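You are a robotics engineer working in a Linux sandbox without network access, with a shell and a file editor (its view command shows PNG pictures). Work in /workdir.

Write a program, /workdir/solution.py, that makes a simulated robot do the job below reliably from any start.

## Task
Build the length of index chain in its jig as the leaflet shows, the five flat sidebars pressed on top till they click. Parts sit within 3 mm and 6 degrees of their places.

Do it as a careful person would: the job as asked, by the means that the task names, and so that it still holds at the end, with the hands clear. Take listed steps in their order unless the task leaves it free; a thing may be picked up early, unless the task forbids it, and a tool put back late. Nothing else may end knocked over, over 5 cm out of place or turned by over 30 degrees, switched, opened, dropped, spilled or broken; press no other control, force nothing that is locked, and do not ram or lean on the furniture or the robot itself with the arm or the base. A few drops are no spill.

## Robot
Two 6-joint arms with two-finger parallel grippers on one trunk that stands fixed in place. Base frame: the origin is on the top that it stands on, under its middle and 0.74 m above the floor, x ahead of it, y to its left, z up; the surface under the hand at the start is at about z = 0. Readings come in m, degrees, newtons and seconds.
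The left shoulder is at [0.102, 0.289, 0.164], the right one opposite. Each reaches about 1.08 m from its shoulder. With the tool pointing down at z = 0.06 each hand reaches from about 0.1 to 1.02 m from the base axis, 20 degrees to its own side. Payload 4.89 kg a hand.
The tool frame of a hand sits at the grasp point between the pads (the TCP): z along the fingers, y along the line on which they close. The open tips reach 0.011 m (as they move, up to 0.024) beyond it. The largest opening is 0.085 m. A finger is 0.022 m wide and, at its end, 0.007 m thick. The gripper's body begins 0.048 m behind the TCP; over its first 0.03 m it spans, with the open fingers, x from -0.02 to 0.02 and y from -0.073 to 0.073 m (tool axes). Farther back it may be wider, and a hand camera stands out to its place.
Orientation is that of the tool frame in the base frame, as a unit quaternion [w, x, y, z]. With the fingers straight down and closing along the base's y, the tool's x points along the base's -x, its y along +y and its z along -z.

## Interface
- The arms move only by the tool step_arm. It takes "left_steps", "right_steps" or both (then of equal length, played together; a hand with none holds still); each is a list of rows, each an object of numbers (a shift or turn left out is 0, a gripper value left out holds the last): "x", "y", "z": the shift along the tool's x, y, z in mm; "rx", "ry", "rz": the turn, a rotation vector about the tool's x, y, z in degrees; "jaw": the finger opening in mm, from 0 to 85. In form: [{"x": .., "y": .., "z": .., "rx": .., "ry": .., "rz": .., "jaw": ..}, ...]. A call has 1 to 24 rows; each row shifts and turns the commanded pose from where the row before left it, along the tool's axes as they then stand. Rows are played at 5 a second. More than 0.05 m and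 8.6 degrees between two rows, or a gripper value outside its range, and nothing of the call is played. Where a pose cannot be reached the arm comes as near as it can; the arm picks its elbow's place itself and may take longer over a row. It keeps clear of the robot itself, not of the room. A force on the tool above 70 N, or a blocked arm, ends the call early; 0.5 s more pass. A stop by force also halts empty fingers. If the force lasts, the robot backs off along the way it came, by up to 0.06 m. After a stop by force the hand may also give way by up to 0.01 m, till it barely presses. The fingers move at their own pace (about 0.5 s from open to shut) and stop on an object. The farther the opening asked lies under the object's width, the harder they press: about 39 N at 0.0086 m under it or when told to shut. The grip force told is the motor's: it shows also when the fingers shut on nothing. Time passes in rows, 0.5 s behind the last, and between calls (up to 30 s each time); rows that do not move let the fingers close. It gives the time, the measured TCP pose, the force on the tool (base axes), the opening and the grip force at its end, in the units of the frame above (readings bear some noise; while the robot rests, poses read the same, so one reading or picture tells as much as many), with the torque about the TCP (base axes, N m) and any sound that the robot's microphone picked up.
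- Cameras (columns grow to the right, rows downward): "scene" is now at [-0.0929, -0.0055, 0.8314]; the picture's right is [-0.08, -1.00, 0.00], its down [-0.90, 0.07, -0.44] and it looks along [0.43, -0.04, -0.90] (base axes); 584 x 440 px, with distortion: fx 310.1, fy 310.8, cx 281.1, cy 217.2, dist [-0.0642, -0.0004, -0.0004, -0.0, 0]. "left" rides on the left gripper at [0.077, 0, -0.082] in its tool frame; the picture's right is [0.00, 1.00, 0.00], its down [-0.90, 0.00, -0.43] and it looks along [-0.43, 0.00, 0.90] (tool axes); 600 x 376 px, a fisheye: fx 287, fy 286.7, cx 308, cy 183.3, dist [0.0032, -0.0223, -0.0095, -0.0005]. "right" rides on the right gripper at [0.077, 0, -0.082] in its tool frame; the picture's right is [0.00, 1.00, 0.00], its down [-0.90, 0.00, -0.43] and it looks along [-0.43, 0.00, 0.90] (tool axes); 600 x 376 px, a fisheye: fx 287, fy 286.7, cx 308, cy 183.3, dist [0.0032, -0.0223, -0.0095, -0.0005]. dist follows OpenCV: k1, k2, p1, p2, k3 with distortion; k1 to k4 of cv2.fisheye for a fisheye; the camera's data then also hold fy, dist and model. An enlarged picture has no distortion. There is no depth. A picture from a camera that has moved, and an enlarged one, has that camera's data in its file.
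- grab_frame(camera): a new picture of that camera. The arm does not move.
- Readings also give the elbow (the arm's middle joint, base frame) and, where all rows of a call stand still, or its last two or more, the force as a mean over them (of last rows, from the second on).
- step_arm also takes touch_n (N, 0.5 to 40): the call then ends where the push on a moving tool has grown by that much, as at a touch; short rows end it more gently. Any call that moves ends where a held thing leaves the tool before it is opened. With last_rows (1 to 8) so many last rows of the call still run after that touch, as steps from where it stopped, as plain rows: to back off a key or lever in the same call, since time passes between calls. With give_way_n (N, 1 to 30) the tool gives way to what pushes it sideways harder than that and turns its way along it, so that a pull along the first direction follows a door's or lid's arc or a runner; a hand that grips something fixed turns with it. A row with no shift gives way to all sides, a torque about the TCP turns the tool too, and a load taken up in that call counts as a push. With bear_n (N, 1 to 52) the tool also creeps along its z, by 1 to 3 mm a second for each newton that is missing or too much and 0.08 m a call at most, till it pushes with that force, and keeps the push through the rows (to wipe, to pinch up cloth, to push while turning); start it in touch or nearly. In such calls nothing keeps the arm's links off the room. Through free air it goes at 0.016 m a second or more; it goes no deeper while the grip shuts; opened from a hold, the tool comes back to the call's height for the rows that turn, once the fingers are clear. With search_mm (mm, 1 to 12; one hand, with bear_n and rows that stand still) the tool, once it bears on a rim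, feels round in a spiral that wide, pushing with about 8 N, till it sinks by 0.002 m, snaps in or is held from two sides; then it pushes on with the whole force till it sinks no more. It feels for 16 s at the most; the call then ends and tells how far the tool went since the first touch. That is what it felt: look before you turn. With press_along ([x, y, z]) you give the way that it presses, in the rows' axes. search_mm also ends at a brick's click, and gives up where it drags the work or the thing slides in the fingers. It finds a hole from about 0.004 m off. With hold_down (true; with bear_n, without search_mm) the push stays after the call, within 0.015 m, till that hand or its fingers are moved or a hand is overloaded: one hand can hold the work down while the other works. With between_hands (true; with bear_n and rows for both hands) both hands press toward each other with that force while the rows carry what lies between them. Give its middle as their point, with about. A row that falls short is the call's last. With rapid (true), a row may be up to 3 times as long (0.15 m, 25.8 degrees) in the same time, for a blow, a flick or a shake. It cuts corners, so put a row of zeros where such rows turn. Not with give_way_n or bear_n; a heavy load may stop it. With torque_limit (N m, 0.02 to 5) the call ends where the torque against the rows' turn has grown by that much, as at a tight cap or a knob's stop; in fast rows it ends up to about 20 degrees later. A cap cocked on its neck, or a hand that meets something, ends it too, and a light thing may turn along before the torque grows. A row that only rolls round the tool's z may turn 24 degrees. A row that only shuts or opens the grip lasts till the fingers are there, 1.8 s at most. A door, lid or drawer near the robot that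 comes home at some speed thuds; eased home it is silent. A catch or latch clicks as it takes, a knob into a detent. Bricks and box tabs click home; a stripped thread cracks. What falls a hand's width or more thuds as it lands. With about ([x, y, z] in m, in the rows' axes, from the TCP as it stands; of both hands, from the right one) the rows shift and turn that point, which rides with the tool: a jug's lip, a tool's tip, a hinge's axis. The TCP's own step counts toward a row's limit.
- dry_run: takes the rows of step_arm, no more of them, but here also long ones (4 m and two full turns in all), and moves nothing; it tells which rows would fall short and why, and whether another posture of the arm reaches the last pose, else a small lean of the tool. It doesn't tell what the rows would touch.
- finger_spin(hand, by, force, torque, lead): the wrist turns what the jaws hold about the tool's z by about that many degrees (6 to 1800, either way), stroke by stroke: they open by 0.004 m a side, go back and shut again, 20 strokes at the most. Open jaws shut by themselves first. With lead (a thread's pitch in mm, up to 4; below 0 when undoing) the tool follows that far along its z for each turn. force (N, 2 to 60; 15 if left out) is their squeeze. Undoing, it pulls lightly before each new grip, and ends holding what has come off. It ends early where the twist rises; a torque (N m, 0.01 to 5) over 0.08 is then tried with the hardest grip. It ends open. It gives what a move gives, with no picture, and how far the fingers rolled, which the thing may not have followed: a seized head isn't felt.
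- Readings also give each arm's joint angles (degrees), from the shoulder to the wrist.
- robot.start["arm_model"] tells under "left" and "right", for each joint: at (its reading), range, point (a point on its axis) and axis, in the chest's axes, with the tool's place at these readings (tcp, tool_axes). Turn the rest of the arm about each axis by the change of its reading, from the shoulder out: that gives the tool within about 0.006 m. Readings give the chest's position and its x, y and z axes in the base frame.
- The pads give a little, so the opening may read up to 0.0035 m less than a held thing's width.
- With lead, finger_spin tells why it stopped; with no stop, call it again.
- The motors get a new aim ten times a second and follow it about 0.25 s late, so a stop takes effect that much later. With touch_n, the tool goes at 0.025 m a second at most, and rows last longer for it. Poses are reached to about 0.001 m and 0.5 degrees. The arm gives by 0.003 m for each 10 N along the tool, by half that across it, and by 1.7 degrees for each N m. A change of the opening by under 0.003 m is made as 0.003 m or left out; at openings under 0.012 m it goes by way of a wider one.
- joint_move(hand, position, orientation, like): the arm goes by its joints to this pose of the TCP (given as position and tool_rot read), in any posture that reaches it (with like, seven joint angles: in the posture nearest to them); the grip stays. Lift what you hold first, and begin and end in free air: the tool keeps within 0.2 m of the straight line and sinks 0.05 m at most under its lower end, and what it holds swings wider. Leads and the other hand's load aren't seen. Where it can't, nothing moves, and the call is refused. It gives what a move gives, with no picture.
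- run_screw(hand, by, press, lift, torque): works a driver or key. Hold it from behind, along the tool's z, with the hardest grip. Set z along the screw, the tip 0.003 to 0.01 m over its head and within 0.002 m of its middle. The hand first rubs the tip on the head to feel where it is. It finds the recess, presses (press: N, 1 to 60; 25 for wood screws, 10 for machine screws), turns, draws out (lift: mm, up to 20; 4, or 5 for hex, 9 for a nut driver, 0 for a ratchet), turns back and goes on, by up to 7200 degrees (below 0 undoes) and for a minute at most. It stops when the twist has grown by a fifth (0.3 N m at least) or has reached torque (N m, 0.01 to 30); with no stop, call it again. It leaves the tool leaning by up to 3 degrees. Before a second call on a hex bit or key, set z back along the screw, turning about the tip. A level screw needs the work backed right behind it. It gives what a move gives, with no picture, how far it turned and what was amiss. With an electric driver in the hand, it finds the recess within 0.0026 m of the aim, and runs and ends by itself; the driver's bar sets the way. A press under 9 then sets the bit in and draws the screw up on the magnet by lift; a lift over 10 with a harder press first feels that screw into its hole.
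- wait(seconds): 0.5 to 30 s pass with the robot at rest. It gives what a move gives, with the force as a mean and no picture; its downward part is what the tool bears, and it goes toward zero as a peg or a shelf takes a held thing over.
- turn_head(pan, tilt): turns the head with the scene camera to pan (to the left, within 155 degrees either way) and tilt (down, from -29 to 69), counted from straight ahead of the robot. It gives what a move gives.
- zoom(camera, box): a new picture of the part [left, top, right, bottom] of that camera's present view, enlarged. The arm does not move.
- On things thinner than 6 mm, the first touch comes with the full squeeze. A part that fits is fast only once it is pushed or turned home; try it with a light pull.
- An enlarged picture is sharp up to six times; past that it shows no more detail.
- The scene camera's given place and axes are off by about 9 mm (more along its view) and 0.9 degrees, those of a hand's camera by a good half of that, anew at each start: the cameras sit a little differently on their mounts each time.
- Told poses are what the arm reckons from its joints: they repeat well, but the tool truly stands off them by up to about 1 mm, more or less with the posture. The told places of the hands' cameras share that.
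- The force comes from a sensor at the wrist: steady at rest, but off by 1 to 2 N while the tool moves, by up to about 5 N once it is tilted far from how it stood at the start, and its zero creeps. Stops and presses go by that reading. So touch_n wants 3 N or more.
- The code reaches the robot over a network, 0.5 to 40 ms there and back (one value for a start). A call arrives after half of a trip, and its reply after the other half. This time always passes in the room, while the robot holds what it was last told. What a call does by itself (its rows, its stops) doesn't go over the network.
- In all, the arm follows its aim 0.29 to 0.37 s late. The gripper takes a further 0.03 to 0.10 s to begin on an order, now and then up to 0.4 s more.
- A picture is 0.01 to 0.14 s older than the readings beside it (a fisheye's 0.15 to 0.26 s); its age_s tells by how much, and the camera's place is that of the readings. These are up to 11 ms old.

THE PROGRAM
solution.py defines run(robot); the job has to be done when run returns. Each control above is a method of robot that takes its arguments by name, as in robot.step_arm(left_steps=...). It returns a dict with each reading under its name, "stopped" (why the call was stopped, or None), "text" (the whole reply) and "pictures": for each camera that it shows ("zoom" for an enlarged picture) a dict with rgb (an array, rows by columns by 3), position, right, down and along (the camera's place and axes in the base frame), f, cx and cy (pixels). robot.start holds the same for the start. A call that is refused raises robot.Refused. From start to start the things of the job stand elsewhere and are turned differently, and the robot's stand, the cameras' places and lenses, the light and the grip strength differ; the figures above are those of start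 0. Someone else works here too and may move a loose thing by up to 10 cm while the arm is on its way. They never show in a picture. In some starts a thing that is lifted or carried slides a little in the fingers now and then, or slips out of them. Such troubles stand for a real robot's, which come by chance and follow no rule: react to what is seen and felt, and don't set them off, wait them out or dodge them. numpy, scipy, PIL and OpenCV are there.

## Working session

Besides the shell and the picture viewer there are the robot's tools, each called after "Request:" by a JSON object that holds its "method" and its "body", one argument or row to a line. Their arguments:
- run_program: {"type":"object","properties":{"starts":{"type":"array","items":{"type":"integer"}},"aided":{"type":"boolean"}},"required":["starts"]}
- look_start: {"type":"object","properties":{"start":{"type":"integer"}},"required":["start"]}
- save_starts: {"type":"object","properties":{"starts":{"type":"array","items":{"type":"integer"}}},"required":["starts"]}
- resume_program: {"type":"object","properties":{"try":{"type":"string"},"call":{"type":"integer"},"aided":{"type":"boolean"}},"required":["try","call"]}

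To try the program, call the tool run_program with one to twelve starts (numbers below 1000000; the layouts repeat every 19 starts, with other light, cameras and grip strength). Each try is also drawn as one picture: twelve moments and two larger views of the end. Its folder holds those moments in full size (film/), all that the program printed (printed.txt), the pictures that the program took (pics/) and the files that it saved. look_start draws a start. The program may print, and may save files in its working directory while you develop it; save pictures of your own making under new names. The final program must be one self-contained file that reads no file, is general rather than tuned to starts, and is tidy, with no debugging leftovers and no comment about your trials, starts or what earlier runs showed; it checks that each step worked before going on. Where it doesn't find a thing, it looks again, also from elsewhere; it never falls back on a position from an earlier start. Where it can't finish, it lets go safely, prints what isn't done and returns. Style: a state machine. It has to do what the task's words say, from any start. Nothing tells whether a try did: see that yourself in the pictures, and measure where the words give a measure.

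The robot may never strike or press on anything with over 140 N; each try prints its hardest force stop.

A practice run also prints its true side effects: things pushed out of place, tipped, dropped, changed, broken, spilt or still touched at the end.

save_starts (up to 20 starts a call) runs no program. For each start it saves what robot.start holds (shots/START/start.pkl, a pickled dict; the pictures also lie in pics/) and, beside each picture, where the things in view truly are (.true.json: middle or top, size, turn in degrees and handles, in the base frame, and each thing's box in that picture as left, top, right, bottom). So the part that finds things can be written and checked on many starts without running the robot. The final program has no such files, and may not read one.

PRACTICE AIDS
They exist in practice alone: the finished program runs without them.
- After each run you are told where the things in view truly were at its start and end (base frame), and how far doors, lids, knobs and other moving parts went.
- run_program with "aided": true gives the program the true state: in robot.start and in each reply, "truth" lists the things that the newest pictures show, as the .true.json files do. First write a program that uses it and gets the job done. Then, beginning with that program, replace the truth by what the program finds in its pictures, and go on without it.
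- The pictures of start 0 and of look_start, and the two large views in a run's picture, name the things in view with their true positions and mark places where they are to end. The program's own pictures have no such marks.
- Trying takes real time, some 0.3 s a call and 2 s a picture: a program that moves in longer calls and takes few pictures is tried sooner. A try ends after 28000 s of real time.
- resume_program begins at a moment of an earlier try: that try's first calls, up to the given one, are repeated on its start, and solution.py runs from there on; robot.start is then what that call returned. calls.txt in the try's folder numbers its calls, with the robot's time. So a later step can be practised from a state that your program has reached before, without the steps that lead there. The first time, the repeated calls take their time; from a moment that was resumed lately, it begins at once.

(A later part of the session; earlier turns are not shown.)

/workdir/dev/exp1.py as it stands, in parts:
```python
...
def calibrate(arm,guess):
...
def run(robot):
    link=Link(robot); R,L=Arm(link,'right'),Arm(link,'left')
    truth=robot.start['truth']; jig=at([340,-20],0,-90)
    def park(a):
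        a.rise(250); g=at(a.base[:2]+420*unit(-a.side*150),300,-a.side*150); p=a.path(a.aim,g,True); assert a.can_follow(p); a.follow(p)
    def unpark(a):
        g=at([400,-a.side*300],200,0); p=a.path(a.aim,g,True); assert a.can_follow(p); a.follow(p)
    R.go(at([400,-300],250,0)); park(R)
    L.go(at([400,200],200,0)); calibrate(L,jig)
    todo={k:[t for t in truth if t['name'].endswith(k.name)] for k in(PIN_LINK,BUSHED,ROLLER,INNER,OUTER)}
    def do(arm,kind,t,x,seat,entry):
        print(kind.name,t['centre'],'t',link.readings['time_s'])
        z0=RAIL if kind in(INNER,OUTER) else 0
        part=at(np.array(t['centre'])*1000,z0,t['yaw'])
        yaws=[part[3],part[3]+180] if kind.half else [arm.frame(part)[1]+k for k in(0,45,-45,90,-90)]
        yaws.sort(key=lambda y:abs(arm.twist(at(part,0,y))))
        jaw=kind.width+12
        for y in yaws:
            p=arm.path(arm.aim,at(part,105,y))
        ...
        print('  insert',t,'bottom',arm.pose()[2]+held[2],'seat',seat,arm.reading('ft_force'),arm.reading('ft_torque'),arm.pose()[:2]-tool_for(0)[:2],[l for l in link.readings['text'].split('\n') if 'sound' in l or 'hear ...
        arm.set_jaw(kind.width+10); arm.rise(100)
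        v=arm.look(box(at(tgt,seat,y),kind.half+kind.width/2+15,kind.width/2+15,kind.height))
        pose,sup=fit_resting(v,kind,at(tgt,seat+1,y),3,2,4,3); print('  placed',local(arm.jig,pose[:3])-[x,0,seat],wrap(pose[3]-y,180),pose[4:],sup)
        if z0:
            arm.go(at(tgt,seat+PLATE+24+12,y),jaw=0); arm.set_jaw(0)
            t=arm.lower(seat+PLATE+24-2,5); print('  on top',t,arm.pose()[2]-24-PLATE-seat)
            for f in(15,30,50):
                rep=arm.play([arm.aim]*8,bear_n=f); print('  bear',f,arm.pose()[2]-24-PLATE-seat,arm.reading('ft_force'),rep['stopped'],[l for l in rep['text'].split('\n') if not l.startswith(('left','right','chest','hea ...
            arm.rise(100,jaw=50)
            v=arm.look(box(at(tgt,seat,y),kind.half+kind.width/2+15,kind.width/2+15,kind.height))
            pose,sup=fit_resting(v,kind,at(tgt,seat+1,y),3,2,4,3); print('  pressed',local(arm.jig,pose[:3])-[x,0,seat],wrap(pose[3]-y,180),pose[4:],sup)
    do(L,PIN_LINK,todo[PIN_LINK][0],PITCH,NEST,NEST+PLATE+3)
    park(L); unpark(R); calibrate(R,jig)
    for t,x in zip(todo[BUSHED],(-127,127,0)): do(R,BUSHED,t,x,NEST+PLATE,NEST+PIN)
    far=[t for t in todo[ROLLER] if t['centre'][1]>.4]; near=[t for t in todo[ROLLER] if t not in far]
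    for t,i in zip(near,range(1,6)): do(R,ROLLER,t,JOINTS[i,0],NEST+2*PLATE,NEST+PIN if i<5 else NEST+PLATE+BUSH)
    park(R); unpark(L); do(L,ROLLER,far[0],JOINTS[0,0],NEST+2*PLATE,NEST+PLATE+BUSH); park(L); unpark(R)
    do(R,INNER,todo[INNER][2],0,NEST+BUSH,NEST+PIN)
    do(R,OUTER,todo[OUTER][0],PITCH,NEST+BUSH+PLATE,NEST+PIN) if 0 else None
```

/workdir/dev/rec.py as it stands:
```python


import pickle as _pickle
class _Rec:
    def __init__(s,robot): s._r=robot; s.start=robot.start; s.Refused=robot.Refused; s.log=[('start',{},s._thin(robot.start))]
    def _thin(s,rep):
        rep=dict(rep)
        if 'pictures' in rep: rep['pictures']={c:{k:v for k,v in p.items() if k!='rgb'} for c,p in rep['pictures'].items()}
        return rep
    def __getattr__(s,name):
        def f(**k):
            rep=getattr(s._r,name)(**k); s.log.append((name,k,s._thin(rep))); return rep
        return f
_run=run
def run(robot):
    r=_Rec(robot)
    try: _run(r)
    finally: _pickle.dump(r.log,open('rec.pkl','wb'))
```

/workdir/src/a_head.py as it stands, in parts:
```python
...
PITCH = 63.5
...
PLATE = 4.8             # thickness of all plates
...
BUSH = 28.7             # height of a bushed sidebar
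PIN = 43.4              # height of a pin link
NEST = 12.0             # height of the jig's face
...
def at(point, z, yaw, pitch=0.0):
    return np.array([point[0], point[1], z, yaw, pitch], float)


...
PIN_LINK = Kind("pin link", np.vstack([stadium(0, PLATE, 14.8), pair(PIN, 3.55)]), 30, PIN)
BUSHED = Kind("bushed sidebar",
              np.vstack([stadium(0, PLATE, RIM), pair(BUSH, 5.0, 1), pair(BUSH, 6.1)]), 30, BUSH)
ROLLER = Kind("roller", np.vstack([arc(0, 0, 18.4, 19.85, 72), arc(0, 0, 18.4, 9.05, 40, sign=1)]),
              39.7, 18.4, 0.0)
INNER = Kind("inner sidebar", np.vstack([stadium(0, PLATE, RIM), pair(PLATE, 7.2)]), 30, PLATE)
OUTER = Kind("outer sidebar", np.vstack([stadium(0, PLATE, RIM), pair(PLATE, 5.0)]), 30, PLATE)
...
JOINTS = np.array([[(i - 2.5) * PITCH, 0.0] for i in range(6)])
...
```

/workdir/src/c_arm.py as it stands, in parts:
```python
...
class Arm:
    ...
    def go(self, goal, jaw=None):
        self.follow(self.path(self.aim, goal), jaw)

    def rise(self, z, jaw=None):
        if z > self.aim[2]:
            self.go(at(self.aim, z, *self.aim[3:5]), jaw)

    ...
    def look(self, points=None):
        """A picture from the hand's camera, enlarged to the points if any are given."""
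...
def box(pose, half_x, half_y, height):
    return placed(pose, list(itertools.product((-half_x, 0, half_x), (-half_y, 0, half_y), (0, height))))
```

View /workdir/start0/pics/000_scene.png

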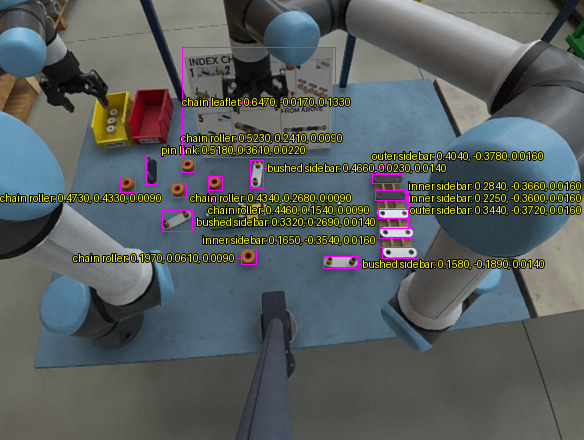

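```bash
cd /workdir; ls runs/007_start0/pics | head -50; cat runs/007_start0/calls.txt | tail -30 | cut -c1-200; cat dev/mont.py; cat dev/vis0.py; cat tmp/lay.py
```

```text
000_left.json
000_left.png
000_right.json
000_right.png
000_scene.json
000_scene.png
009_zoom.json
009_zoom.png
011_zoom.json
011_zoom.png
014_zoom.json
014_zoom.png
017_zoom.json
017_zoom.png
026_zoom.json
026_zoom.png
037_zoom.json
037_zoom.png
050_zoom.json
050_zoom.png
052_zoom.json
052_zoom.png
055_zoom.json
055_zoom.png
058_zoom.json
058_zoom.png
069_zoom.json
069_zoom.png
079_zoom.json
079_zoom.png
083_zoom.json
083_zoom.png
093_zoom.json
093_zoom.png
104_zoom.json
104_zoom.png
107_zoom.json
107_zoom.png
60 110.7 s step_arm
61 111.8 s step_arm
62 113.3 s step_arm
63 113.3 s zoom
64 113.6 s dry_run
65 117.7 s step_arm
66 117.7 s zoom
67 119.3 s step_arm
68 120.4 s step_arm
69 123.0 s step_arm
70 124.6 s step_arm
71 125.7 s step_arm
72 127.2 s step_arm
73 131.3 s step_arm
74 131.3 s zoom
75 133.0 s step_arm
76 134.1 s step_arm
77 135.2 s step_arm
78 136.3 s step_arm
79 137.4 s step_arm
80 142.9 s step_arm
81 144.4 s step_arm
82 145.5 s step_arm
83 147.0 s step_arm
84 147.1 s zoom
85 147.3 s dry_run
86 149.6 s step_arm
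87 149.7 s zoom
88 151.2 s step_arm
89 154.2 s step_arm
import sys, numpy as np
from PIL import Image
def mont(files,out,cols=3,scale=1.0):
    ims=[Image.open(f).convert('RGB') if isinstance(f,str) else Image.fromarray(f) for f in files]
    ims=[i.resize((int(i.width*scale),int(i.height*scale)),Image.LANCZOS) if scale!=1 else i for i in ims]
    w=max(i.width for i in ims);h=max(i.height for i in ims)
    rows=-(-len(ims)//cols)
    M=Image.new('RGB',(w*cols,h*rows))
    for k,i in enumerate(ims): M.paste(i,(k%cols*w,k//cols*h))
    M.save(out)
if __name__=='__main__':
    mont(sys.argv[4:],sys.argv[1],int(sys.argv[2]),float(sys.argv[3]))
import pickle, numpy as np, cv2
from scipy.spatial.transform import Rotation as Rot
from scipy.optimize import least_squares
np.set_printoptions(precision=3,suppress=True,linewidth=200)
class Cam:
    def __init__(s,p,corr=None):
        s.p=p; s.rgb=p['rgb']; 
        M=np.column_stack([p['right'],p['down'],p['along']]); s.R0=Rot.from_matrix(M).as_matrix(); s.t0=np.array(p['position'])*1000
        s.f=p['f']; s.fy=p.get('fy',p['f']); s.c=np.array([p['cx'],p['cy']]); s.model=p.get('model'); s.dist=p.get('dist')
        s.set(np.zeros(6) if corr is None else corr)
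    def set(s,c):
        s.R=s.R0@Rot.from_rotvec(c[3:6],degrees=True).as_matrix(); s.t=s.t0+s.R0@c[:3]; return s
    def project(s,P):
        Q=(P-s.t)@s.R; z=np.maximum(Q[...,2:],1e-3); xy=Q[...,:2]/z
        if s.model=='fisheye':
            r=np.maximum(np.linalg.norm(Q[...,:2],axis=-1,keepdims=True),1e-9); th=np.arctan2(r,Q[...,2:]); k=s.dist; t2=th*th
            xy=Q[...,:2]/r*th*(1+t2*(k[0]+t2*(k[1]+t2*(k[2]+t2*k[3]))))
        elif s.model=='radial':
            k=s.dist; r2=np.minimum((xy**2).sum(-1,keepdims=True),3); xy=xy*(1+k[0]*r2+k[1]*r2*r2)
        return xy*[s.f,s.fy]+s.c
    def hit(s,uv,z):
        d=np.append((np.array(uv)-s.c)/s.f,1)@s.R.T; return s.t+d*(z-s.t[2])/d[2]
def place(pose,P):
    a=np.radians(pose[3]); c,s_=np.cos(a),np.sin(a)
    return P@np.array([[c,s_,0],[-s_,c,0],[0,0,1]])+pose[:3]
def ortho(cam,pose,xr,yr,z,res):
    X,Y=np.meshgrid(np.arange(xr[0],xr[1],res),np.arange(yr[1],yr[0],-res))
    uv=cam.project(place(pose,np.dstack([X,Y,X*0+z]))).astype(np.float32)
    return cv2.remap(cam.rgb,uv[...,0],uv[...,1],cv2.INTER_CUBIC)
def grid(im,xr,yr,res,step=10):
    im=im.copy()
    for x in range(int(np.ceil(xr[0]/step))*step,int(xr[1]),step):
        u=int(round((x-xr[0])/res)); im[:,u]=im[:,u]*0.6+100; cv2.putText(im,str(x),(u+1,12),0,0.35,(255,255,0))
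    for y in range(int(np.ceil(yr[0]/step))*step,int(yr[1]),step):
        v=min(int(round((yr[1]-y)/res)),len(im)-1); im[v]=im[v]*0.6+100; cv2.putText(im,str(y),(1,v-1),0,0.35,(255,255,0))
    return im

def circle(x,y,z,r,n=24,a0=0,a1=360):
    a=np.radians(a0+(a1-a0)*(np.arange(n)+.5)/n); c,s=np.cos(a),np.sin(a)
    return np.stack([x+r*c,y+r*s,z+0*a,-s,c,0*a],1)
def line(p,q,n,margin=0.):
    p,q=np.array(p,float),np.array(q,float); d=(q-p)/np.linalg.norm(q-p); p=p+margin*d;q=q-margin*d
    t=(np.arange(n)[:,None]+.5)/n
    return np.hstack([p+t*(q-p),np.tile(d,(n,1))])
def stadium(x,z,r,h=31.75,n=16,m=16,y=0):
    return np.vstack([circle(x+h,y,z,r,n,-90,90),line((x+h,y+r,z),(x-h,y+r,z),m),circle(x-h,y,z,r,n,90,270),line((x-h,y-r,z),(x+h,y-r,z),m)])
def rect(x0,x1,y0,y1,z,n,m,margin=1):
    return np.vstack([line((x0,y0,z),(x1,y0,z),n,margin),line((x1,y0,z),(x1,y1,z),m,margin),line((x1,y1,z),(x0,y1,z),n,margin),line((x0,y1,z),(x0,y0,z),m,margin)])
def placeE(pose,E):
    return np.hstack([place(pose,E[:,:3]),place(np.array([0,0,0,pose[3]]),E[:,3:])])
from scipy.ndimage import gaussian_filter1d
def find_edges(cam,E,reach,pol=None,sig=1.0):
    """returns q,n,strength,ok; n is the outward normal of ccw curves seen from above"""
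    uv=cam.project(E[:,:3]); t=cam.project(E[:,:3]+.1*E[:,3:])-uv; t/=np.linalg.norm(t,axis=1,keepdims=True)+1e-12
    n=np.stack([-t[:,1],t[:,0]],1)
    s=np.arange(-reach-3,reach+3.01,.5)
    img=cam.rgb.astype(np.float32); prof=0
    for a in(-1,0,1):
        g=(uv[:,None]+s[None,:,None]*n[:,None]+a*t[:,None]).astype(np.float32)
        prof=prof+cv2.remap(img,g[...,0],g[...,1],cv2.INTER_CUBIC)/3
    d=gaussian_filter1d(prof,sig*2,axis=1,order=1)*2
    m=np.sqrt((d**2).mean(2))
    if pol is not None:
        l=d.mean(2)*pol[:,None]; m=np.where(pol[:,None]!=0,np.maximum(l,0),m)
    pk=np.zeros_like(m,bool); pk[:,6:-6]=(m[:,6:-6]>=m[:,5:-7])&(m[:,6:-6]>m[:,7:-5])
    sc=pk*np.sqrt(m)*np.exp(-.5*(s/(reach*.8))**2)
    i=np.clip(sc.argmax(1),1,len(s)-2); k=np.arange(len(E))
    a,b,c=m[k,i-1],m[k,i],m[k,i+1]
    off=s[i]+.25*(a-c)/np.minimum(a-2*b+c,-1e-6)
    H,W=img.shape[:2]
    ok=(sc[k,i]>0)&(b>1.5)&(uv[:,0]>reach+4)&(uv[:,0]<W-reach-5)&(uv[:,1]>reach+4)&(uv[:,1]<H-reach-5)
    return uv+off[:,None]*n,n,b,ok
def draw(cam,E,scale=2,q=None):
    im=cv2.resize(cam.rgb,None,fx=scale,fy=scale,interpolation=cv2.INTER_CUBIC)
    for u in (cam.project(E[:,:3])+.5)*scale-.5:
        if abs(u).max()<5000: cv2.circle(im,(int(u[0]*16),int(u[1]*16)),16,(255,0,0),-1,cv2.LINE_AA,4)
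    return im
import json
import numpy as np, cv2
tiles=[]
for s in range(19):
    seen={}
    for c in ['scene','left','right']:
        for t in json.load(open(f'shots/{s}/pics/000_{c}.true.json'))['things']:
            seen[(t['name'],tuple(t['centre']))]=t
    print(s, ' '.join(f"{k[0][:3]+k[0].split()[-1][:1]}({k[1][0]:.2f},{k[1][1]:.2f},{t['yaw']:.0f})" for k,t in sorted(seen.items()) if 'side' not in k[0] or 'bush' in k[0] or t['centre'][0]<0) )
    im=np.full((400,480,3),255,np.uint8)
    P=lambda x,y:(int(240-y*380),int(360-x*380))
    for k,t in seen.items():
        c=t['centre'];a=np.radians(t['yaw']);sx,sy=t['size'][:2]
        R=np.array([[np.cos(a),-np.sin(a)],[np.sin(a),np.cos(a)]])
        pts=[c[:2]+R@np.array([i*sx/2,j*sy/2]) for i,j in[(1,1),(1,-1),(-1,-1),(-1,1)]]
        col={'chain roller':(0,128,255),'pin link':(0,0,0),'bushed sidebar':(0,160,160)}.get(k[0],(150,150,150))
        cv2.polylines(im,[np.array([P(*p) for p in pts])],True,col,2)
    for y in(.42,-.42): cv2.circle(im,P(.06,y),int(.075*380),(255,0,0),1)
    cv2.circle(im,P(0,0),3,(0,0,255),-1)
    cv2.putText(im,str(s),(5,25),0,1,(0,0,0),2);cv2.rectangle(im,(0,0),(479,399),(0,0,0))
    tiles.append(im)
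tiles.append(tiles[0]*0)
cv2.imwrite('tmp/lay.png',np.vstack([np.hstack(tiles[i*4:i*4+4]) for i in range(5)]))
```

```bash
cd /workdir; python3 - <<'E'
s=open('dev/exp1.py').read()
a=s.index("    R.go(at([400,-300],250,0)); park(R)")
b=s.index("    todo={")
s=s[:a]+'''    R.go(at([400,-300],250,0)); park(R)
    L.go(at([400,200],200,0)); calibrate(L,jig)
    park(L); unpark(R); calibrate(R,jig); park(R); unpark(L)
'''+s[b:]
a=s.index("    do(L,PIN_LINK")
s=s[:a]+'''    do(L,PIN_LINK,todo[PIN_LINK][0],PITCH,NEST,NEST+PLATE+3)
    for t,x in zip(todo[BUSHED],(-127,127,0)): do(L,BUSHED,t,x,NEST+PLATE,NEST+PIN)
    left=[t for t in todo[ROLLER] if t['centre'][0]>.16]; right=[t for t in todo[ROLLER] if t not in left]
    for t,i in zip(left,range(5)): do(L,ROLLER,t,JOINTS[i,0],NEST+2*PLATE,NEST+PIN if 0<i<5 else NEST+PLATE+BUSH)
    park(L); unpark(R); do(R,ROLLER,right[0],JOINTS[5,0],NEST+2*PLATE,NEST+PLATE+BUSH)
    for t,x in zip(todo[INNER],(0,-127,127)): do(R,INNER,t,x,NEST+BUSH,NEST+PIN)
    for t,x in zip(todo[OUTER],(-PITCH,PITCH)): do(R,OUTER,t,x,NEST+BUSH+PLATE,NEST+PIN)
    R.rise(200); R.look(box(R.jig,190,50,50))
'''
s=s.replace("[l for l in rep['text'].split('\\n') if not l.startswith(('left','right','chest','head','time'))],[k for k in rep if not k.startswith(('left','right','chest','head','time'))])","[l for l in rep['text'].split('\\n') if not l.startswith(('left','right','chest','head','time'))],{k:rep[k] for k in rep if not k.startswith(('left','right','chest','head','time','text','pictures'))})")
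open('dev/exp2.py','w').write(s)
E
cat src/a_head.py src/b_view.py src/c_arm.py dev/exp2.py dev/rec.py > solution.py; tail -75 solution.py | head -60
```

```text
        g=at([400,-a.side*300],200,0); p=a.path(a.aim,g,True); assert a.can_follow(p); a.follow(p)
    R.go(at([400,-300],250,0)); park(R)
    L.go(at([400,200],200,0)); calibrate(L,jig)
    park(L); unpark(R); calibrate(R,jig); park(R); unpark(L)
    todo={k:[t for t in truth if t['name'].endswith(k.name)] for k in(PIN_LINK,BUSHED,ROLLER,INNER,OUTER)}
    def do(arm,kind,t,x,seat,entry):
        print(kind.name,t['centre'],'t',link.readings['time_s'])
        z0=RAIL if kind in(INNER,OUTER) else 0
        part=at(np.array(t['centre'])*1000,z0,t['yaw'])
        yaws=[part[3],part[3]+180] if kind.half else [arm.frame(part)[1]+k for k in(0,45,-45,90,-90)]
        yaws.sort(key=lambda y:abs(arm.twist(at(part,0,y))))
        jaw=kind.width+12
        for y in yaws:
            p=arm.path(arm.aim,at(part,105,y))
            if arm.can_follow(p+[at(part,25+z0,y)]): break
        else: print('NO WAY'); return
        arm.follow(p+arm.path(p[-1],at(part,80,y)),jaw)
        v=arm.look(box(part,kind.half+kind.width/2+10,kind.width/2+10,kind.height))
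        pose,sup=fit_resting(v,kind,part,6,4); print('  seen',pose,sup)
        if kind.half: y=y+wrap(pose[3]-y,180)
        arm.home_in(at(pose,z0+tip_reach(jaw)+max(kind.height*0,25),y),.6)
        if z0: t=arm.lower(z0-3+tip_reach(jaw),4)
        elif kind is ROLLER: t=arm.lower(3+tip_reach(jaw),4)
        else: t=arm.lower(-4+tip_reach(jaw),4,slow_from=tip_reach(jaw)+5)
        print('  touch',t,'tip',arm.pose()[2]-tip_reach(jaw),arm.reading('ft_force'))
        if t: arm.play([arm.aim+at([0,0],1.4,0)])
        arm.set_jaw(0); print('  grip',arm.opening(),arm.reading('grasp_force'),arm.reading('ft_force'))
        held=np.concatenate([local(arm.pose(),pose[:3]),[0,0,0]])
        arm.rise(100)
        tgt=placed(arm.jig,[x,0,0])
        y=min((arm.jig[3],arm.jig[3]+180),key=lambda y:abs(arm.twist(at(tgt,0,y))))
        arm.follow(arm.path(arm.aim,at(tgt,100,y))+[at(tgt,max(entry,55)+6-held[2],y)])
        print('  guess',held,arm.opening()); held=fit_held(arm,kind,held)
        def tool_for(z):
            g=at(tgt,z,y-held[3],-held[4]); g[:3]-=turned(*g[3:])@held[:3]; return g
        arm.home_in(tool_for(entry+2.5)); print('  hover err',arm.pose()[:5]-tool_for(entry+2.5))
        t=arm.lower(tool_for(seat-2)[2],7,slow_from=999)
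        print('  insert',t,'bottom',arm.pose()[2]+held[2],'seat',seat,arm.reading('ft_force'),arm.reading('ft_torque'),arm.pose()[:2]-tool_for(0)[:2],[l for l in link.readings['text'].split('\n') if 'sound' in l or 'hear' in l or 'click' in l])
        arm.set_jaw(kind.width+10); arm.rise(100)
        v=arm.look(box(at(tgt,seat,y),kind.half+kind.width/2+15,kind.width/2+15,kind.height))
        pose,sup=fit_resting(v,kind,at(tgt,seat+1,y),3,2,4,3); print('  placed',local(arm.jig,pose[:3])-[x,0,seat],wrap(pose[3]-y,180),pose[4:],sup)
        if z0:
            arm.go(at(tgt,seat+PLATE+24+12,y),jaw=0); arm.set_jaw(0)
            t=arm.lower(seat+PLATE+24-2,5); print('  on top',t,arm.pose()[2]-24-PLATE-seat)
            for f in(15,30,50):
                rep=arm.play([arm.aim]*8,bear_n=f); print('  bear',f,arm.pose()[2]-24-PLATE-seat,arm.reading('ft_force'),rep['stopped'],[l for l in rep['text'].split('\n') if not l.startswith(('left','right','chest','head','time'))],{k:rep[k] for k in rep if not k.startswith(('left','right','chest','head','time','text','pictures'))})
            arm.rise(100,jaw=50)
            v=arm.look(box(at(tgt,seat,y),kind.half+kind.width/2+15,kind.width/2+15,kind.height))
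            pose,sup=fit_resting(v,kind,at(tgt,seat+1,y),3,2,4,3); print('  pressed',local(arm.jig,pose[:3])-[x,0,seat],wrap(pose[3]-y,180),pose[4:],sup)
    do(L,PIN_LINK,todo[PIN_LINK][0],PITCH,NEST,NEST+PLATE+3)
    for t,x in zip(todo[BUSHED],(-127,127,0)): do(L,BUSHED,t,x,NEST+PLATE,NEST+PIN)
    left=[t for t in todo[ROLLER] if t['centre'][0]>.16]; right=[t for t in todo[ROLLER] if t not in left]
    for t,i in zip(left,range(5)): do(L,ROLLER,t,JOINTS[i,0],NEST+2*PLATE,NEST+PIN if 0<i<5 else NEST+PLATE+BUSH)
    park(L); unpark(R); do(R,ROLLER,right[0],JOINTS[5,0],NEST+2*PLATE,NEST+PLATE+BUSH)
    for t,x in zip(todo[INNER],(0,-127,127)): do(R,INNER,t,x,NEST+BUSH,NEST+PIN)
    for t,x in zip(todo[OUTER],(-PITCH,PITCH)): do(R,OUTER,t,x,NEST+BUSH+PLATE,NEST+PIN)
    R.rise(200); R.look(box(R.jig,190,50,50))


import pickle as _pickle
```

Request:
{"method": "run_program", "body": {
  "starts": [0],
  "aided": true
}}

```text
start 0: the program crashed; ended at 402 s after 236 calls; force stops 0; side effects: none; picture: runs/008_start0/film.png
truly, at the start (base frame, m): pin link middle [0.518, 0.361, 0.022], turned 5.0 degrees; bushed sidebar middle [0.332, 0.269, 0.014], turned 116.0 degrees; chain roller middle [0.148, 0.292, 0.009], turned 134.0 degrees; chain roller middle [0.473, 0.433, 0.009], turned -155.0 degrees; bushed sidebar middle [0.466, 0.023, 0.014], turned -10.0 degrees; chain roller middle [0.434, 0.268, 0.009], turned 88.0 degrees; chain roller middle [0.197, 0.061, 0.009], turned 153.0 degrees; bushed sidebar middle [0.158, -0.189, 0.014], turned 83.0 degrees; chain roller middle [0.446, 0.154, 0.009], turned -82.0 degrees; chain roller middle [0.523, 0.241, 0.009], turned 73.0 degrees; inner sidebar middle [0.165, -0.354, 0.016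], turned -96.0 degrees; inner sidebar middle [0.225, -0.36, 0.016], turned -96.0 degrees; inner sidebar middle [0.284, -0.366, 0.016], turned -96.0 degrees; outer sidebar middle [0.344, -0.372, 0.016], turned -96.0 degrees; outer sidebar middle [0.404, -0.378, 0.016], turned -96.0 degrees; chain leaflet middle [0.647, -0.017, 0.133], turned -91.0 degrees
truly, at the end (base frame, m): pin link middle [0.34, -0.084, 0.034], turned -90.0 degrees; bushed sidebar middle [0.34, 0.107, 0.031], turned 90.0 degrees; chain roller middle [0.34, -0.179, 0.031], turned 150.0 degrees; chain roller middle [0.34, 0.139, 0.031], turned 20.0 degrees; bushed sidebar middle [0.34, -0.147, 0.031], turned -90.0 degrees; chain roller middle [0.34, 0.075, 0.031], turned 0.0 degrees; chain roller middle [0.341, 0.011, 0.031], turned 121.0 degrees; bushed sidebar middle [0.34, -0.02, 0.031], turned 89.0 degrees; chain roller middle [0.34, -0.051, 0.031], turned -149.0 degrees; chain roller middle [0.34, -0.115, 0.031], turned -12.0 degrees; inner sidebar middle [0.165, -0.354, 0.016], turned -96.0 degrees; inner sidebar middle [0.225, -0.36, 0.016], turned -96.0 degrees; inner sidebar middle [0.284, -0.366, 0.016], turned -96.0 degrees; outer sidebar middle [0.34, 0.044, 0.048], turned 90.0 degrees; outer sidebar middle [0.404, -0.378, 0.016], turned -96.0 degrees; drive link middle [0.325, 0.044, 0.034], turned -90.0 degrees
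.022, 0.04]}, {'name': 'bushed sidebar', 'centre': [0.34, -0.02, 0.031], 'size': [0.094, 0.03, 0.029], 'yaw': 89.0, 'tilt': 0, 'foot_top_z': [0.017, 0.045]}, {'name': 'chain roller', 'centre': [0.34, -0.051, 0.031], 'size': [0.04, 0.04, 0.018], 'yaw': -150.0, 'tilt': 0, 'foot_top_z': [0.022, 0.04]}, {'name': 'chain roller', 'centre': [0.34, -0.115, 0.031], 'size': [0.04, 0.04, 0.018], 'yaw': -12.0, 'tilt': 0, 'foot_top_z': [0.022, 0.04]}, {'name': 'inner sidebar', 'centre': [0.165, -0.354, 0.016], 'size': [0.094, 0.03, 0.005], 'yaw': -96.0, 'tilt': 0, 'foot_top_z': [0.014, 0.019]}, {'name': 'inner sidebar', 'centre': [0.225, -0.36, 0.016], 'size': [0.094, 0.03, 0.005], 'yaw': -96.0, 'tilt': 0, 'foot_top_z': [0.014, 0.019]}, {'name': 'inner sidebar', 'centre': [0.284, -0.366, 0.016], 'size': [0.094, 0.03, 0.005], 'yaw': -96.0, 'tilt': 0, 'foot_top_z': [0.014, 0.019]}, {'name': 'outer sidebar', 'centre': [0.341, 0.044, 0.048], 'size': [0.094, 0.03, 0.005], 'yaw': 90.0, 'tilt': 0, 'foot_top_z': [0.046, 0.051]}, {'name': 'outer sidebar', 'centre': [0.404, -0.378, 0.016], 'size': [0.094, 0.03, 0.005], 'yaw': -96.0, 'tilt': 0, 'foot_top_z': [0.014, 0.019]}, {'name': 'drive link', 'centre': [0.326, 0.044, 0.034], 'size': [0.094, 0.06, 0.043], 'yaw': -90.0, 'tilt': 0, 'foot_top_z': [0.012, 0.055]}]}
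Traceback (most recent call last):
  File "solution.py", line 556, in run
    try: _run(r)
         ~~~~^^^
  File "solution.py", line 538, in run
    for t,x in zip(todo[OUTER],(-PITCH,PITCH)): do(R,OUTER,t,x,NEST+BUSH+PLATE,NEST+PIN)
                                                ~~^^^^^^^^^^^^^^^^^^^^^^^^^^^^^^^^^^^^^^
  File "solution.py", line 529, in do
    arm.rise(100,jaw=50)
    ~~~~~~~~^^^^^^^^^^^^
  File "solution.py", line 402, in rise
    self.go(at(self.aim, z, *self.aim[3:5]), jaw)
    ~~~~~~~^^^^^^^^^^^^^^^^^^^^^^^^^^^^^^^^^^^^^^
  File "solution.py", line 398, in go
    self.follow(self.path(self.aim, goal), jaw)
    ~~~~~~~~~~~^^^^^^^^^^^^^^^^^^^^^^^^^^^^^^^^
  File "solution.py", line 392, in follow
    stopped = self.play(poses, jaw, settle=2)["stopped"]
              ~~~~~~~~~^^^^^^^^^^^^^^^^^^^^^^
  File "solution.py", line 380, in play
    raise Setback(f"the {self.name} arm fell short")
<run_path>.Setback: the right arm fell short
```

```bash
cd /workdir; cut -c1-330 runs/008_start0/printed.txt | tail -120
```

```text
  hover err [-0.12  0.31 -0.2  -0.17 -0.18]
  insert True bottom 17.296741670845318 seat 16.8 [0.0, 0.6, 1.0] [0.02, 0.03, 0.01] [0.08 0.41] []
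  placed [-0.4   0.19  0.49] -0.1308311020693509 [-0.04  0.11] 0.8166666666666667
bushed sidebar [0.466, 0.023, 0.014] t 127.0
  seen [465.38  22.47   0.47 -10.22  -0.     0.  ] 0.9444444444444444
  touch True tip 0.6293113154437968 [-0.2, 0.3, 2.6]
  grip 29.9 38.6 [0.2, 0.3, 0.2]
  guess [  0.04  -0.02 -23.23   0.     0.     0.  ] 29.9
  held [  0.15  -0.07 -23.28   0.04   0.1    0.11] support 0.8555555555555555
  hover err [ 0.04 -0.23 -0.48  0.18 -0.06]
  insert True bottom 17.022756739936067 seat 16.8 [-0.3, 0.3, -0.2] [-0.07, -0.02, 0.0] [ 0.04 -0.33] []
  placed [0.09 0.31 0.66] 0.2287802662438594 [-0.    0.12] 0.8055555555555556
bushed sidebar [0.158, -0.189, 0.014] t 154.3
  seen [ 157.96 -188.93    0.49   83.27    0.     -0.  ] 0.9444444444444444
  touch True tip -0.17068868455620034 [-0.2, 0.4, 0.5]
  grip 29.9 38.7 [-1.3, 0.0, -0.3]
  guess [  0.18  -0.09 -23.01   0.     0.     0.  ] 29.9
  held [  0.1   -0.05 -23.18   0.02  -0.18   0.24] support 0.8166666666666667
  hover err [-0.11  0.13  0.12 -0.16 -0.18]
  insert False bottom 17.11529599266259 seat 16.8 [-1.1, 1.6, 4.3] [0.0, 0.06, 0.02] [-0.11  0.23] []
  placed [-0.33  0.18  0.52] -0.14922199897034716 [-0.05  0.09] 0.7055555555555556
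roller [0.473, 0.433, 0.009] t 179.6
  seen [ 473.11  433.05   -0.77 -152.16   -0.      0.  ] 0.7857142857142857
  touch False tip 3.203994745730906 [-0.5, 0.1, 0.2]
  grip 39.300000000000004 38.5 [-0.6, 0.5, 0.1]
  guess [ -0.05   0.08 -24.37   0.     0.     0.  ] 39.300000000000004
  held [  0.62  -0.07 -24.77   0.     0.07  -0.61] support 0.6160714285714286
  hover err [-0.19 -0.34 -0.37  0.15 -0.1 ]
  insert False bottom 20.33300341910747 seat 21.6 [-0.8, 0.4, 2.3] [0.0, -0.09, 0.01] [-0.09 -0.84] []
  placed [ 0.18  0.12 -1.15] -0.00012134891329651509 [ 0.5  -0.34] 0.7232142857142857
roller [0.434, 0.268, 0.009] t 208.9
  seen [434.24 268.11  -0.92  89.24  -0.     0.  ] 0.8571428571428571
  touch False tip 2.503994745730907 [-0.5, 0.4, 0.0]
  grip 39.6 39.0 [-0.5, 0.3, 0.2]
  guess [ -0.03   0.31 -23.72   0.     0.     0.  ] 39.6
  held [  0.44  -0.04 -23.66  -0.     0.06  -0.43] support 0.6517857142857143
  hover err [ 0.03  0.14 -0.26 -0.01 -0.11]
  insert True bottom 20.638082384046367 seat 21.6 [-0.1, 0.2, 0.6] [-0.02, -0.03, -0.02] [ 0.33 -0.16] []
  placed [-0.5   0.31 -1.1 ] 5.315708352782167e-05 [ 0.34 -0.41] 0.75
roller [0.197, 0.061, 0.009] t 233.9
  seen [197.34  60.9   -0.84 156.01  -0.    -0.  ] 0.7946428571428571
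  touch False tip 2.803994745730904 [-0.1, 0.3, 0.1]
  grip 39.300000000000004 38.4 [-0.9, 0.6, -0.2]
  guess [  0.63  -0.01 -24.03   0.     0.     0.  ] 39.300000000000004
  held [  1.04  -0.04 -24.1   -0.    -0.1   -0.43] support 0.5625
  hover err [ 0.01 -0.09  0.1   0.15  0.15]
  insert True bottom 39.69893414378839 seat 21.6 [-0.1, 0.4, 0.6] [-0.07, 0.0, 0.01] [0.21 0.41] []
  placed [ 0.99  0.49 -0.99] 4.655083553473105e-05 [ 0.49 -0.12] 0.625
roller [0.446, 0.154, 0.009] t 258.5
  seen [446.26 153.8   -0.52 -84.64   0.    -0.  ] 0.7767857142857143
  touch False tip 3.4039947457309054 [0.0, 0.5, 0.2]
  grip 39.6 38.4 [-0.1, 0.4, -0.3]
  guess [  0.09   0.29 -24.32   0.     0.     0.  ] 39.6
  held [  1.33  -0.   -24.94  -0.    -0.13  -0.24] support 0.6607142857142857
  hover err [ 0.03 -0.27  0.16 -0.01  0.27]
  insert True bottom 39.36171475497506 seat 21.6 [0.4, 0.4, 0.6] [-0.06, 0.05, 0.01] [0.33 0.13] []
  placed [ 0.81 -0.45 -1.16] -0.00011467041105106546 [0.15 0.13] 0.7321428571428571
roller [0.523, 0.241, 0.009] t 280.2
  seen [522.91 241.08  -0.84  74.28   0.     0.  ] 0.8035714285714286
  touch False tip 2.9039947457309054 [0.0, 0.1, -0.5]
  grip 38.800000000000004 38.3 [-0.2, 0.1, 0.0]
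  guess [ -0.61   0.07 -24.15   0.     0.     0.  ] 38.800000000000004
  held [ -0.23  -0.1  -23.87  -0.    -0.34  -0.16] support 0.5267857142857143
  hover err [-0.08 -0.22 -0.27  0.15 -0.1 ]
  insert False bottom 21.025322104813263 seat 21.6 [-0.9, 1.2, 3.8] [-0.05, -0.03, 0.02] [ 0.22 -0.12] []
  placed [-0.18  0.12 -1.29] 7.558324280410034e-05 [ 0.37 -0.29] 0.7589285714285714
roller [0.148, 0.292, 0.009] t 329.4
  seen [148.58 292.62  -1.22 131.82   0.     0.  ] 0.9553571428571429
  touch False tip 2.9039947457309054 [-0.7, 1.2, 0.8]
  grip 39.6 39.0 [-0.7, 1.0, 1.0]
  guess [ -0.2   -0.02 -24.52   0.     0.     0.  ] 39.6
  held [  0.25   0.03 -24.46   0.    -0.33   0.25] support 0.7678571428571429
  hover err [ 0.39 -0.54  0.14  0.3  -0.  ]
  insert True bottom 39.641423031675245 seat 21.6 [0.6, 1.3, 1.2] [-0.14, 0.04, 0.0] [ 0.49 -0.54] []
  placed [-0.77  0.17 -0.56] 1.1065117789144097e-05 [ 0.48 -0.09] 0.8035714285714286
inner sidebar [0.165, -0.354, 0.016] t 360.4
NO WAY
inner sidebar [0.225, -0.36, 0.016] t 360.4
NO WAY
inner sidebar [0.284, -0.366, 0.016] t 360.4
NO WAY
outer sidebar [0.344, -0.372, 0.016] t 360.4
  seen [ 344.2  -372.55   14.46  -95.82    0.      0.  ] 0.9435483870967742
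  touch False tip 11.6293113154438 [-0.6, 0.7, 0.5]
  grip 29.9 38.8 [-0.1, 0.8, 0.4]
  guess [  0.56  -0.27 -19.04   0.     0.     0.  ] 29.9
  held [  0.66   0.   -19.15  -0.07  -0.01  -0.09] support 0.8225806451612904
  hover err [ 0.31 -0.04  0.05  0.23 -0.09]
  insert True bottom 47.552935171392605 seat 45.5 [0.7, 0.7, 2.4] [-0.11, 0.12, -0.01] [0.11 0.16] []
  placed [-0.37  0.31  1.79] 0.3361386029499016 [ 0.21 -0.06] 0.8387096774193549
  on top True 1.2999999999999972
  bear 15 1.0999999999999943 [-0.1, -2.2, 15.3] None [] {'stopped': None, 'truth': [{'name': 'pin link', 'centre': [0.34, -0.084, 0.034], 'size': [0.094, 0.03, 0.043], 'yaw': -90.0, 'tilt': 0, 'foot_top_z': [0.012, 0.055]}, {'name': 'bushed sidebar', 'centre': [0.34, 0.107, 0.031], 'size': [0.094, 0.03, 0.029], 'yaw': 90.0, 'til
  bear 30 0.5999999999999943 [-2.4, -5.2, 30.0] None [] {'stopped': None, 'truth': [{'name': 'pin link', 'centre': [0.34, -0.084, 0.034], 'size': [0.094, 0.03, 0.043], 'yaw': -90.0, 'tilt': 0, 'foot_top_z': [0.012, 0.055]}, {'name': 'bushed sidebar', 'centre': [0.34, 0.107, 0.031], 'size': [0.094, 0.03, 0.029], 'yaw': 90.0, 'til
  bear 50 -0.20000000000000284 [-5.8, -9.0, 49.8] None ['heard: snap'] {'stopped': None, 'heard': 'snap', 'truth': [{'name': 'pin link', 'centre': [0.34, -0.084, 0.034], 'size': [0.094, 0.03, 0.043], 'yaw': -90.0, 'tilt': 0, 'foot_top_z': [0.012, 0.055]}, {'name': 'bushed sidebar', 'centre': [0.34, 0.107, 0.031], 'size': [0.094,
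Traceback (most recent call last):
  File "solution.py", line 556, in run
    try: _run(r)
         ~~~~^^^
  File "solution.py", line 538, in run
    for t,x in zip(todo[OUTER],(-PITCH,PITCH)): do(R,OUTER,t,x,NEST+BUSH+PLATE,NEST+PIN)
                                                ~~^^^^^^^^^^^^^^^^^^^^^^^^^^^^^^^^^^^^^^
  File "solution.py", line 529, in do
    arm.rise(100,jaw=50)
    ~~~~~~~~^^^^^^^^^^^^
  File "solution.py", line 402, in rise
    self.go(at(self.aim, z, *self.aim[3:5]), jaw)
    ~~~~~~~^^^^^^^^^^^^^^^^^^^^^^^^^^^^^^^^^^^^^^
  File "solution.py", line 398, in go
    self.follow(self.path(self.aim, goal), jaw)
    ~~~~~~~~~~~^^^^^^^^^^^^^^^^^^^^^^^^^^^^^^^^
  File "solution.py", line 392, in follow
    stopped = self.play(poses, jaw, settle=2)["stopped"]
              ~~~~~~~~~^^^^^^^^^^^^^^^^^^^^^^
  File "solution.py", line 380, in play
    raise Setback(f"the {self.name} arm fell short")
<run_path>.Setback: the right arm fell short
```

View /workdir/runs/008_start0/film.png

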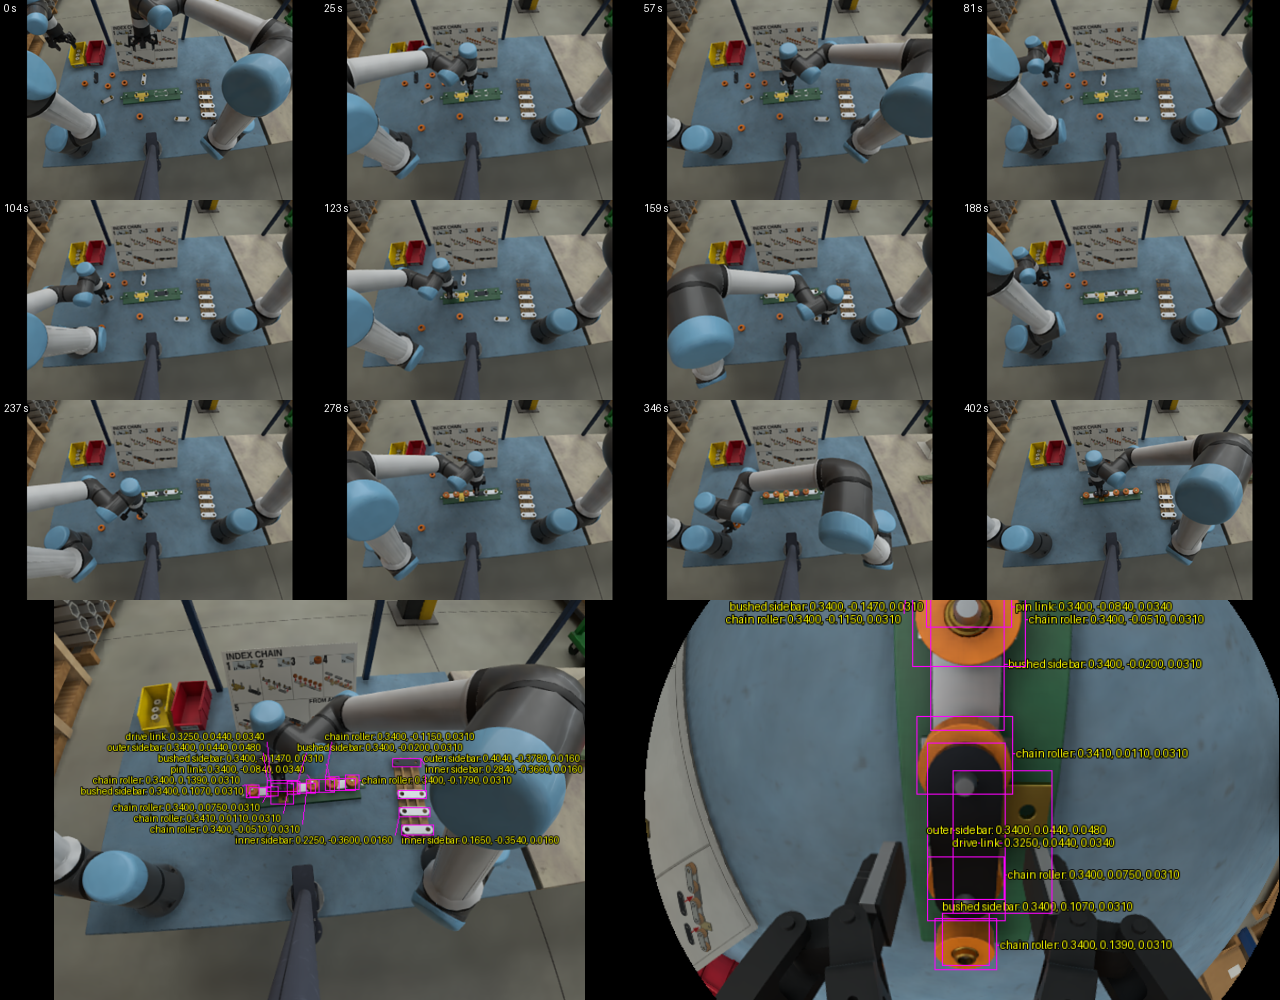

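```bash
cd /workdir; python3 - <<'E'
import pickle,numpy as np
log=pickle.load(open('runs/008_start0/rec.pkl','rb'))
for i,(n,k,r) in list(enumerate(log))[-14:]:
    rows=k.get('right_steps',[])
    print(i,n,{a:b for a,b in k.items() if 'steps' not in a},len(rows),np.round(np.sum([[q.get(c,0) for c in 'xyz'] for q in rows],0),1) if rows else '',r.get('time_s'),r.get('right_position'),r.get('right_ft_force'),r.get('stopped'),r.get('heard'))
print(log[-2][2]['text'])
print(log[-1][2]['text'])
for i,(n,k,r) in enumerate(log):
    if r.get('heard'): print(i,n,r['heard'])
    if n=='dry_run' and 'short' in r['text']: print(i,r['text'][:400])
E
```

```text
223 step_arm {} 4 [-19.5   2.7  19.6] 382.4 [0.3404, 0.0429, 0.0806] [0.4, 0.2, -0.8] None None
224 zoom {'camera': 'right', 'box': [243, 116, 362, 331]} 0  None None None None None
225 step_arm {} 3 [0.7 0.  3.4] 384.1 [0.3406, 0.0422, 0.0771] [0.5, 0.6, -0.7] None None
226 step_arm {'touch_n': 7} 10 [-0.   0.  14.4] 386.8 [0.3404, 0.0424, 0.0667] [0.7, 0.7, 2.4] stopped in row 10 (right hand): the force on the tool changed by as much as was asked; the commanded pose now lies on the row's line, as far along as the tool got None
227 step_arm {} 1 [0. 0. 0.] 387.9 [0.3404, 0.0424, 0.0666] [0.6, 0.6, 1.4] None None
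228 step_arm {} 3 [  0.   -0.  -33.3] 389.2 [0.3407, 0.0426, 0.0998] [-0.4, 1.3, -0.1] None None
229 zoom {'camera': 'right', 'box': [240, 88, 373, 291]} 0  None None None None None
230 step_arm {} 3 [-0.6  0.2 13.6] 390.8 [0.3406, 0.0426, 0.0865] [-0.1, 0.4, 0.9] None None
231 step_arm {} 1 [0. 0. 0.] 391.7 [0.3406, 0.0426, 0.0867] [0.1, 0.2, 0.7] None None
232 step_arm {'touch_n': 5} 6 [ 0.   0.  14.1] 393.7 [0.3408, 0.0426, 0.0756] [0.5, 0.7, 1.3] stopped in row 6 (right hand): the force on the tool changed by as much as was asked; the commanded pose now lies on the row's line, as far along as the tool got None
233 step_arm {'bear_n': 15} 8 [0. 0. 0.] 396.0 [0.3408, 0.043, 0.0754] [-0.1, -2.2, 15.3] None None
234 step_arm {'bear_n': 30} 8 [0. 0. 0.] 398.3 [0.341, 0.0434, 0.0749] [-2.4, -5.2, 30.0] None None
235 step_arm {'bear_n': 50} 8 [0. 0. 0.] 400.6 [0.3414, 0.0433, 0.0741] [-5.8, -9.0, 49.8] None snap
236 step_arm {} 3 [  0.    0.  -25.9] 401.9 [0.3407, 0.043, 0.0798] [0.3, 0.4, 0.0] None None
time_s: 400.6
left_position: [-0.3031, 0.6301, 0.2994]
left_tool_rot: [-0.001, 0.966, -0.259, 0.0]
left_ft_force: [-0.3, 0.5, 0.0]
left_mean force: [-0.28, 0.36, -0.06]
left_ft_torque: [-0.06, -0.01, 0.0]
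left_opening: 0.0496
left_grasp_force: 0.2
left_joint angles: [-168.6, -12.6, 0.0, 108.1, 95.5, 90.0, -18.6]
left_elbow: [0.152, 0.4081, 0.579]
right_position: [0.3414, 0.0433, 0.0741]
right_tool_rot: [-0.003, 0.709, -0.705, 0.003]
right_ft_force: [-5.8, -9.0, 49.8]
right_mean force: [-5.87, -8.32, 46.9]
right_ft_torque: [-0.41, 0.26, 0.03]
right_opening: 0.0
right_grasp_force: 28.8
right_joint angles: [44.6, 17.3, 0.0, 113.2, 130.8, 90.3, -45.8]
right_elbow: [0.145, -0.3269, 0.57]
right joints allow a turn about the tool's z of: [220.0, -130.0]
chest position: [-0.0001, 0.0002, 0.1642]
chest axes: [[1.0, 0.0, 0.0006], [0.0, 1.0, 0.0001], [-0.0006, -0.0001, 1.0]]
head pan, tilt: [-4.6, 64.2]
heard: snap
time_s: 401.9
left_position: [-0.303, 0.6301, 0.2995]
left_tool_rot: [0.0, 0.966, -0.259, 0.0]
left_ft_force: [-0.2, 0.7, 0.0]
left_mean force: [-0.24, 0.34, -0.05]
left_ft_torque: [-0.1, -0.01, 0.0]
left_opening: 0.0496
left_grasp_force: 0.1
left_joint angles: [-168.6, -12.6, 0.0, 108.1, 95.5, 90.0, -18.6]
left_elbow: [0.153, 0.408, 0.5788]
right_position: [0.3407, 0.043, 0.0798]
right_tool_rot: [0.001, 0.709, -0.705, 0.002]
right_ft_force: [0.3, 0.4, 0.0]
right_mean force: [0.2, 0.48, 0.01]
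right_ft_torque: [-0.05, 0.03, -0.03]
right_opening: 0.05
right_grasp_force: 0.0
right_joint angles: [44.5, 16.7, 0.0, 112.7, 129.5, 90.2, -45.7]
right_elbow: [0.1419, -0.329, 0.571]
right joints allow a turn about the tool's z of: [220.0, -130.0]
chest position: [-0.0, 0.0002, 0.1642]
chest axes: [[1.0, 0.0, 0.0], [0.0, 1.0, 0.0], [0.0, 0.0, 1.0]]
head pan, tilt: [-4.6, 64.2]
208 right hand would fall short: row 6, 7, 8, 9, 10, 11, 12, 13 (row 6: the arm would meet the robot's body; short by 0.005 m and 3.0 degrees; no clear posture reaches the last pose from here)
209 right hand would fall short: row 5, 6, 7, 8, 9, 10, 11 (row 5: the arm would meet the robot's body; short by 0.012 m and 0.0 degrees; no clear posture reaches the last pose from here)
210 right hand would fall short: row 11, 12, 13 (row 11: the arm would meet the robot's body; short by 0.003 m and 3.0 degrees; no clear posture reaches the last pose from here; it does with the tool turned by [2.0, 15.0, 0.0] degrees about the base axes)
211 right hand would fall short: row 5, 6, 7 (row 5: the arm would meet the robot's body; short by 0.008 m and 1.0 degrees; no clear posture reaches the last pose from here; it does with the tool turned by [-9.0, 12.0, 0.0] degrees about the base axes)
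212 right hand would fall short: row 13 (row 13: the arm would meet the robot's body; short by 0.01 m and 1.0 degrees; no clear posture reaches the last pose from here; it does with the tool turned by [2.0, 15.0, 0.0] degrees about the base axes)
213 right hand would fall short: row 6 (row 6: the arm would meet the robot's body; short by 0.011 m and 0.0 degrees; no clear posture reaches the last pose from here; it does with the tool turned by [-2.0, -15.0, 0.0] degrees about the base axes)
235 step_arm snap
```

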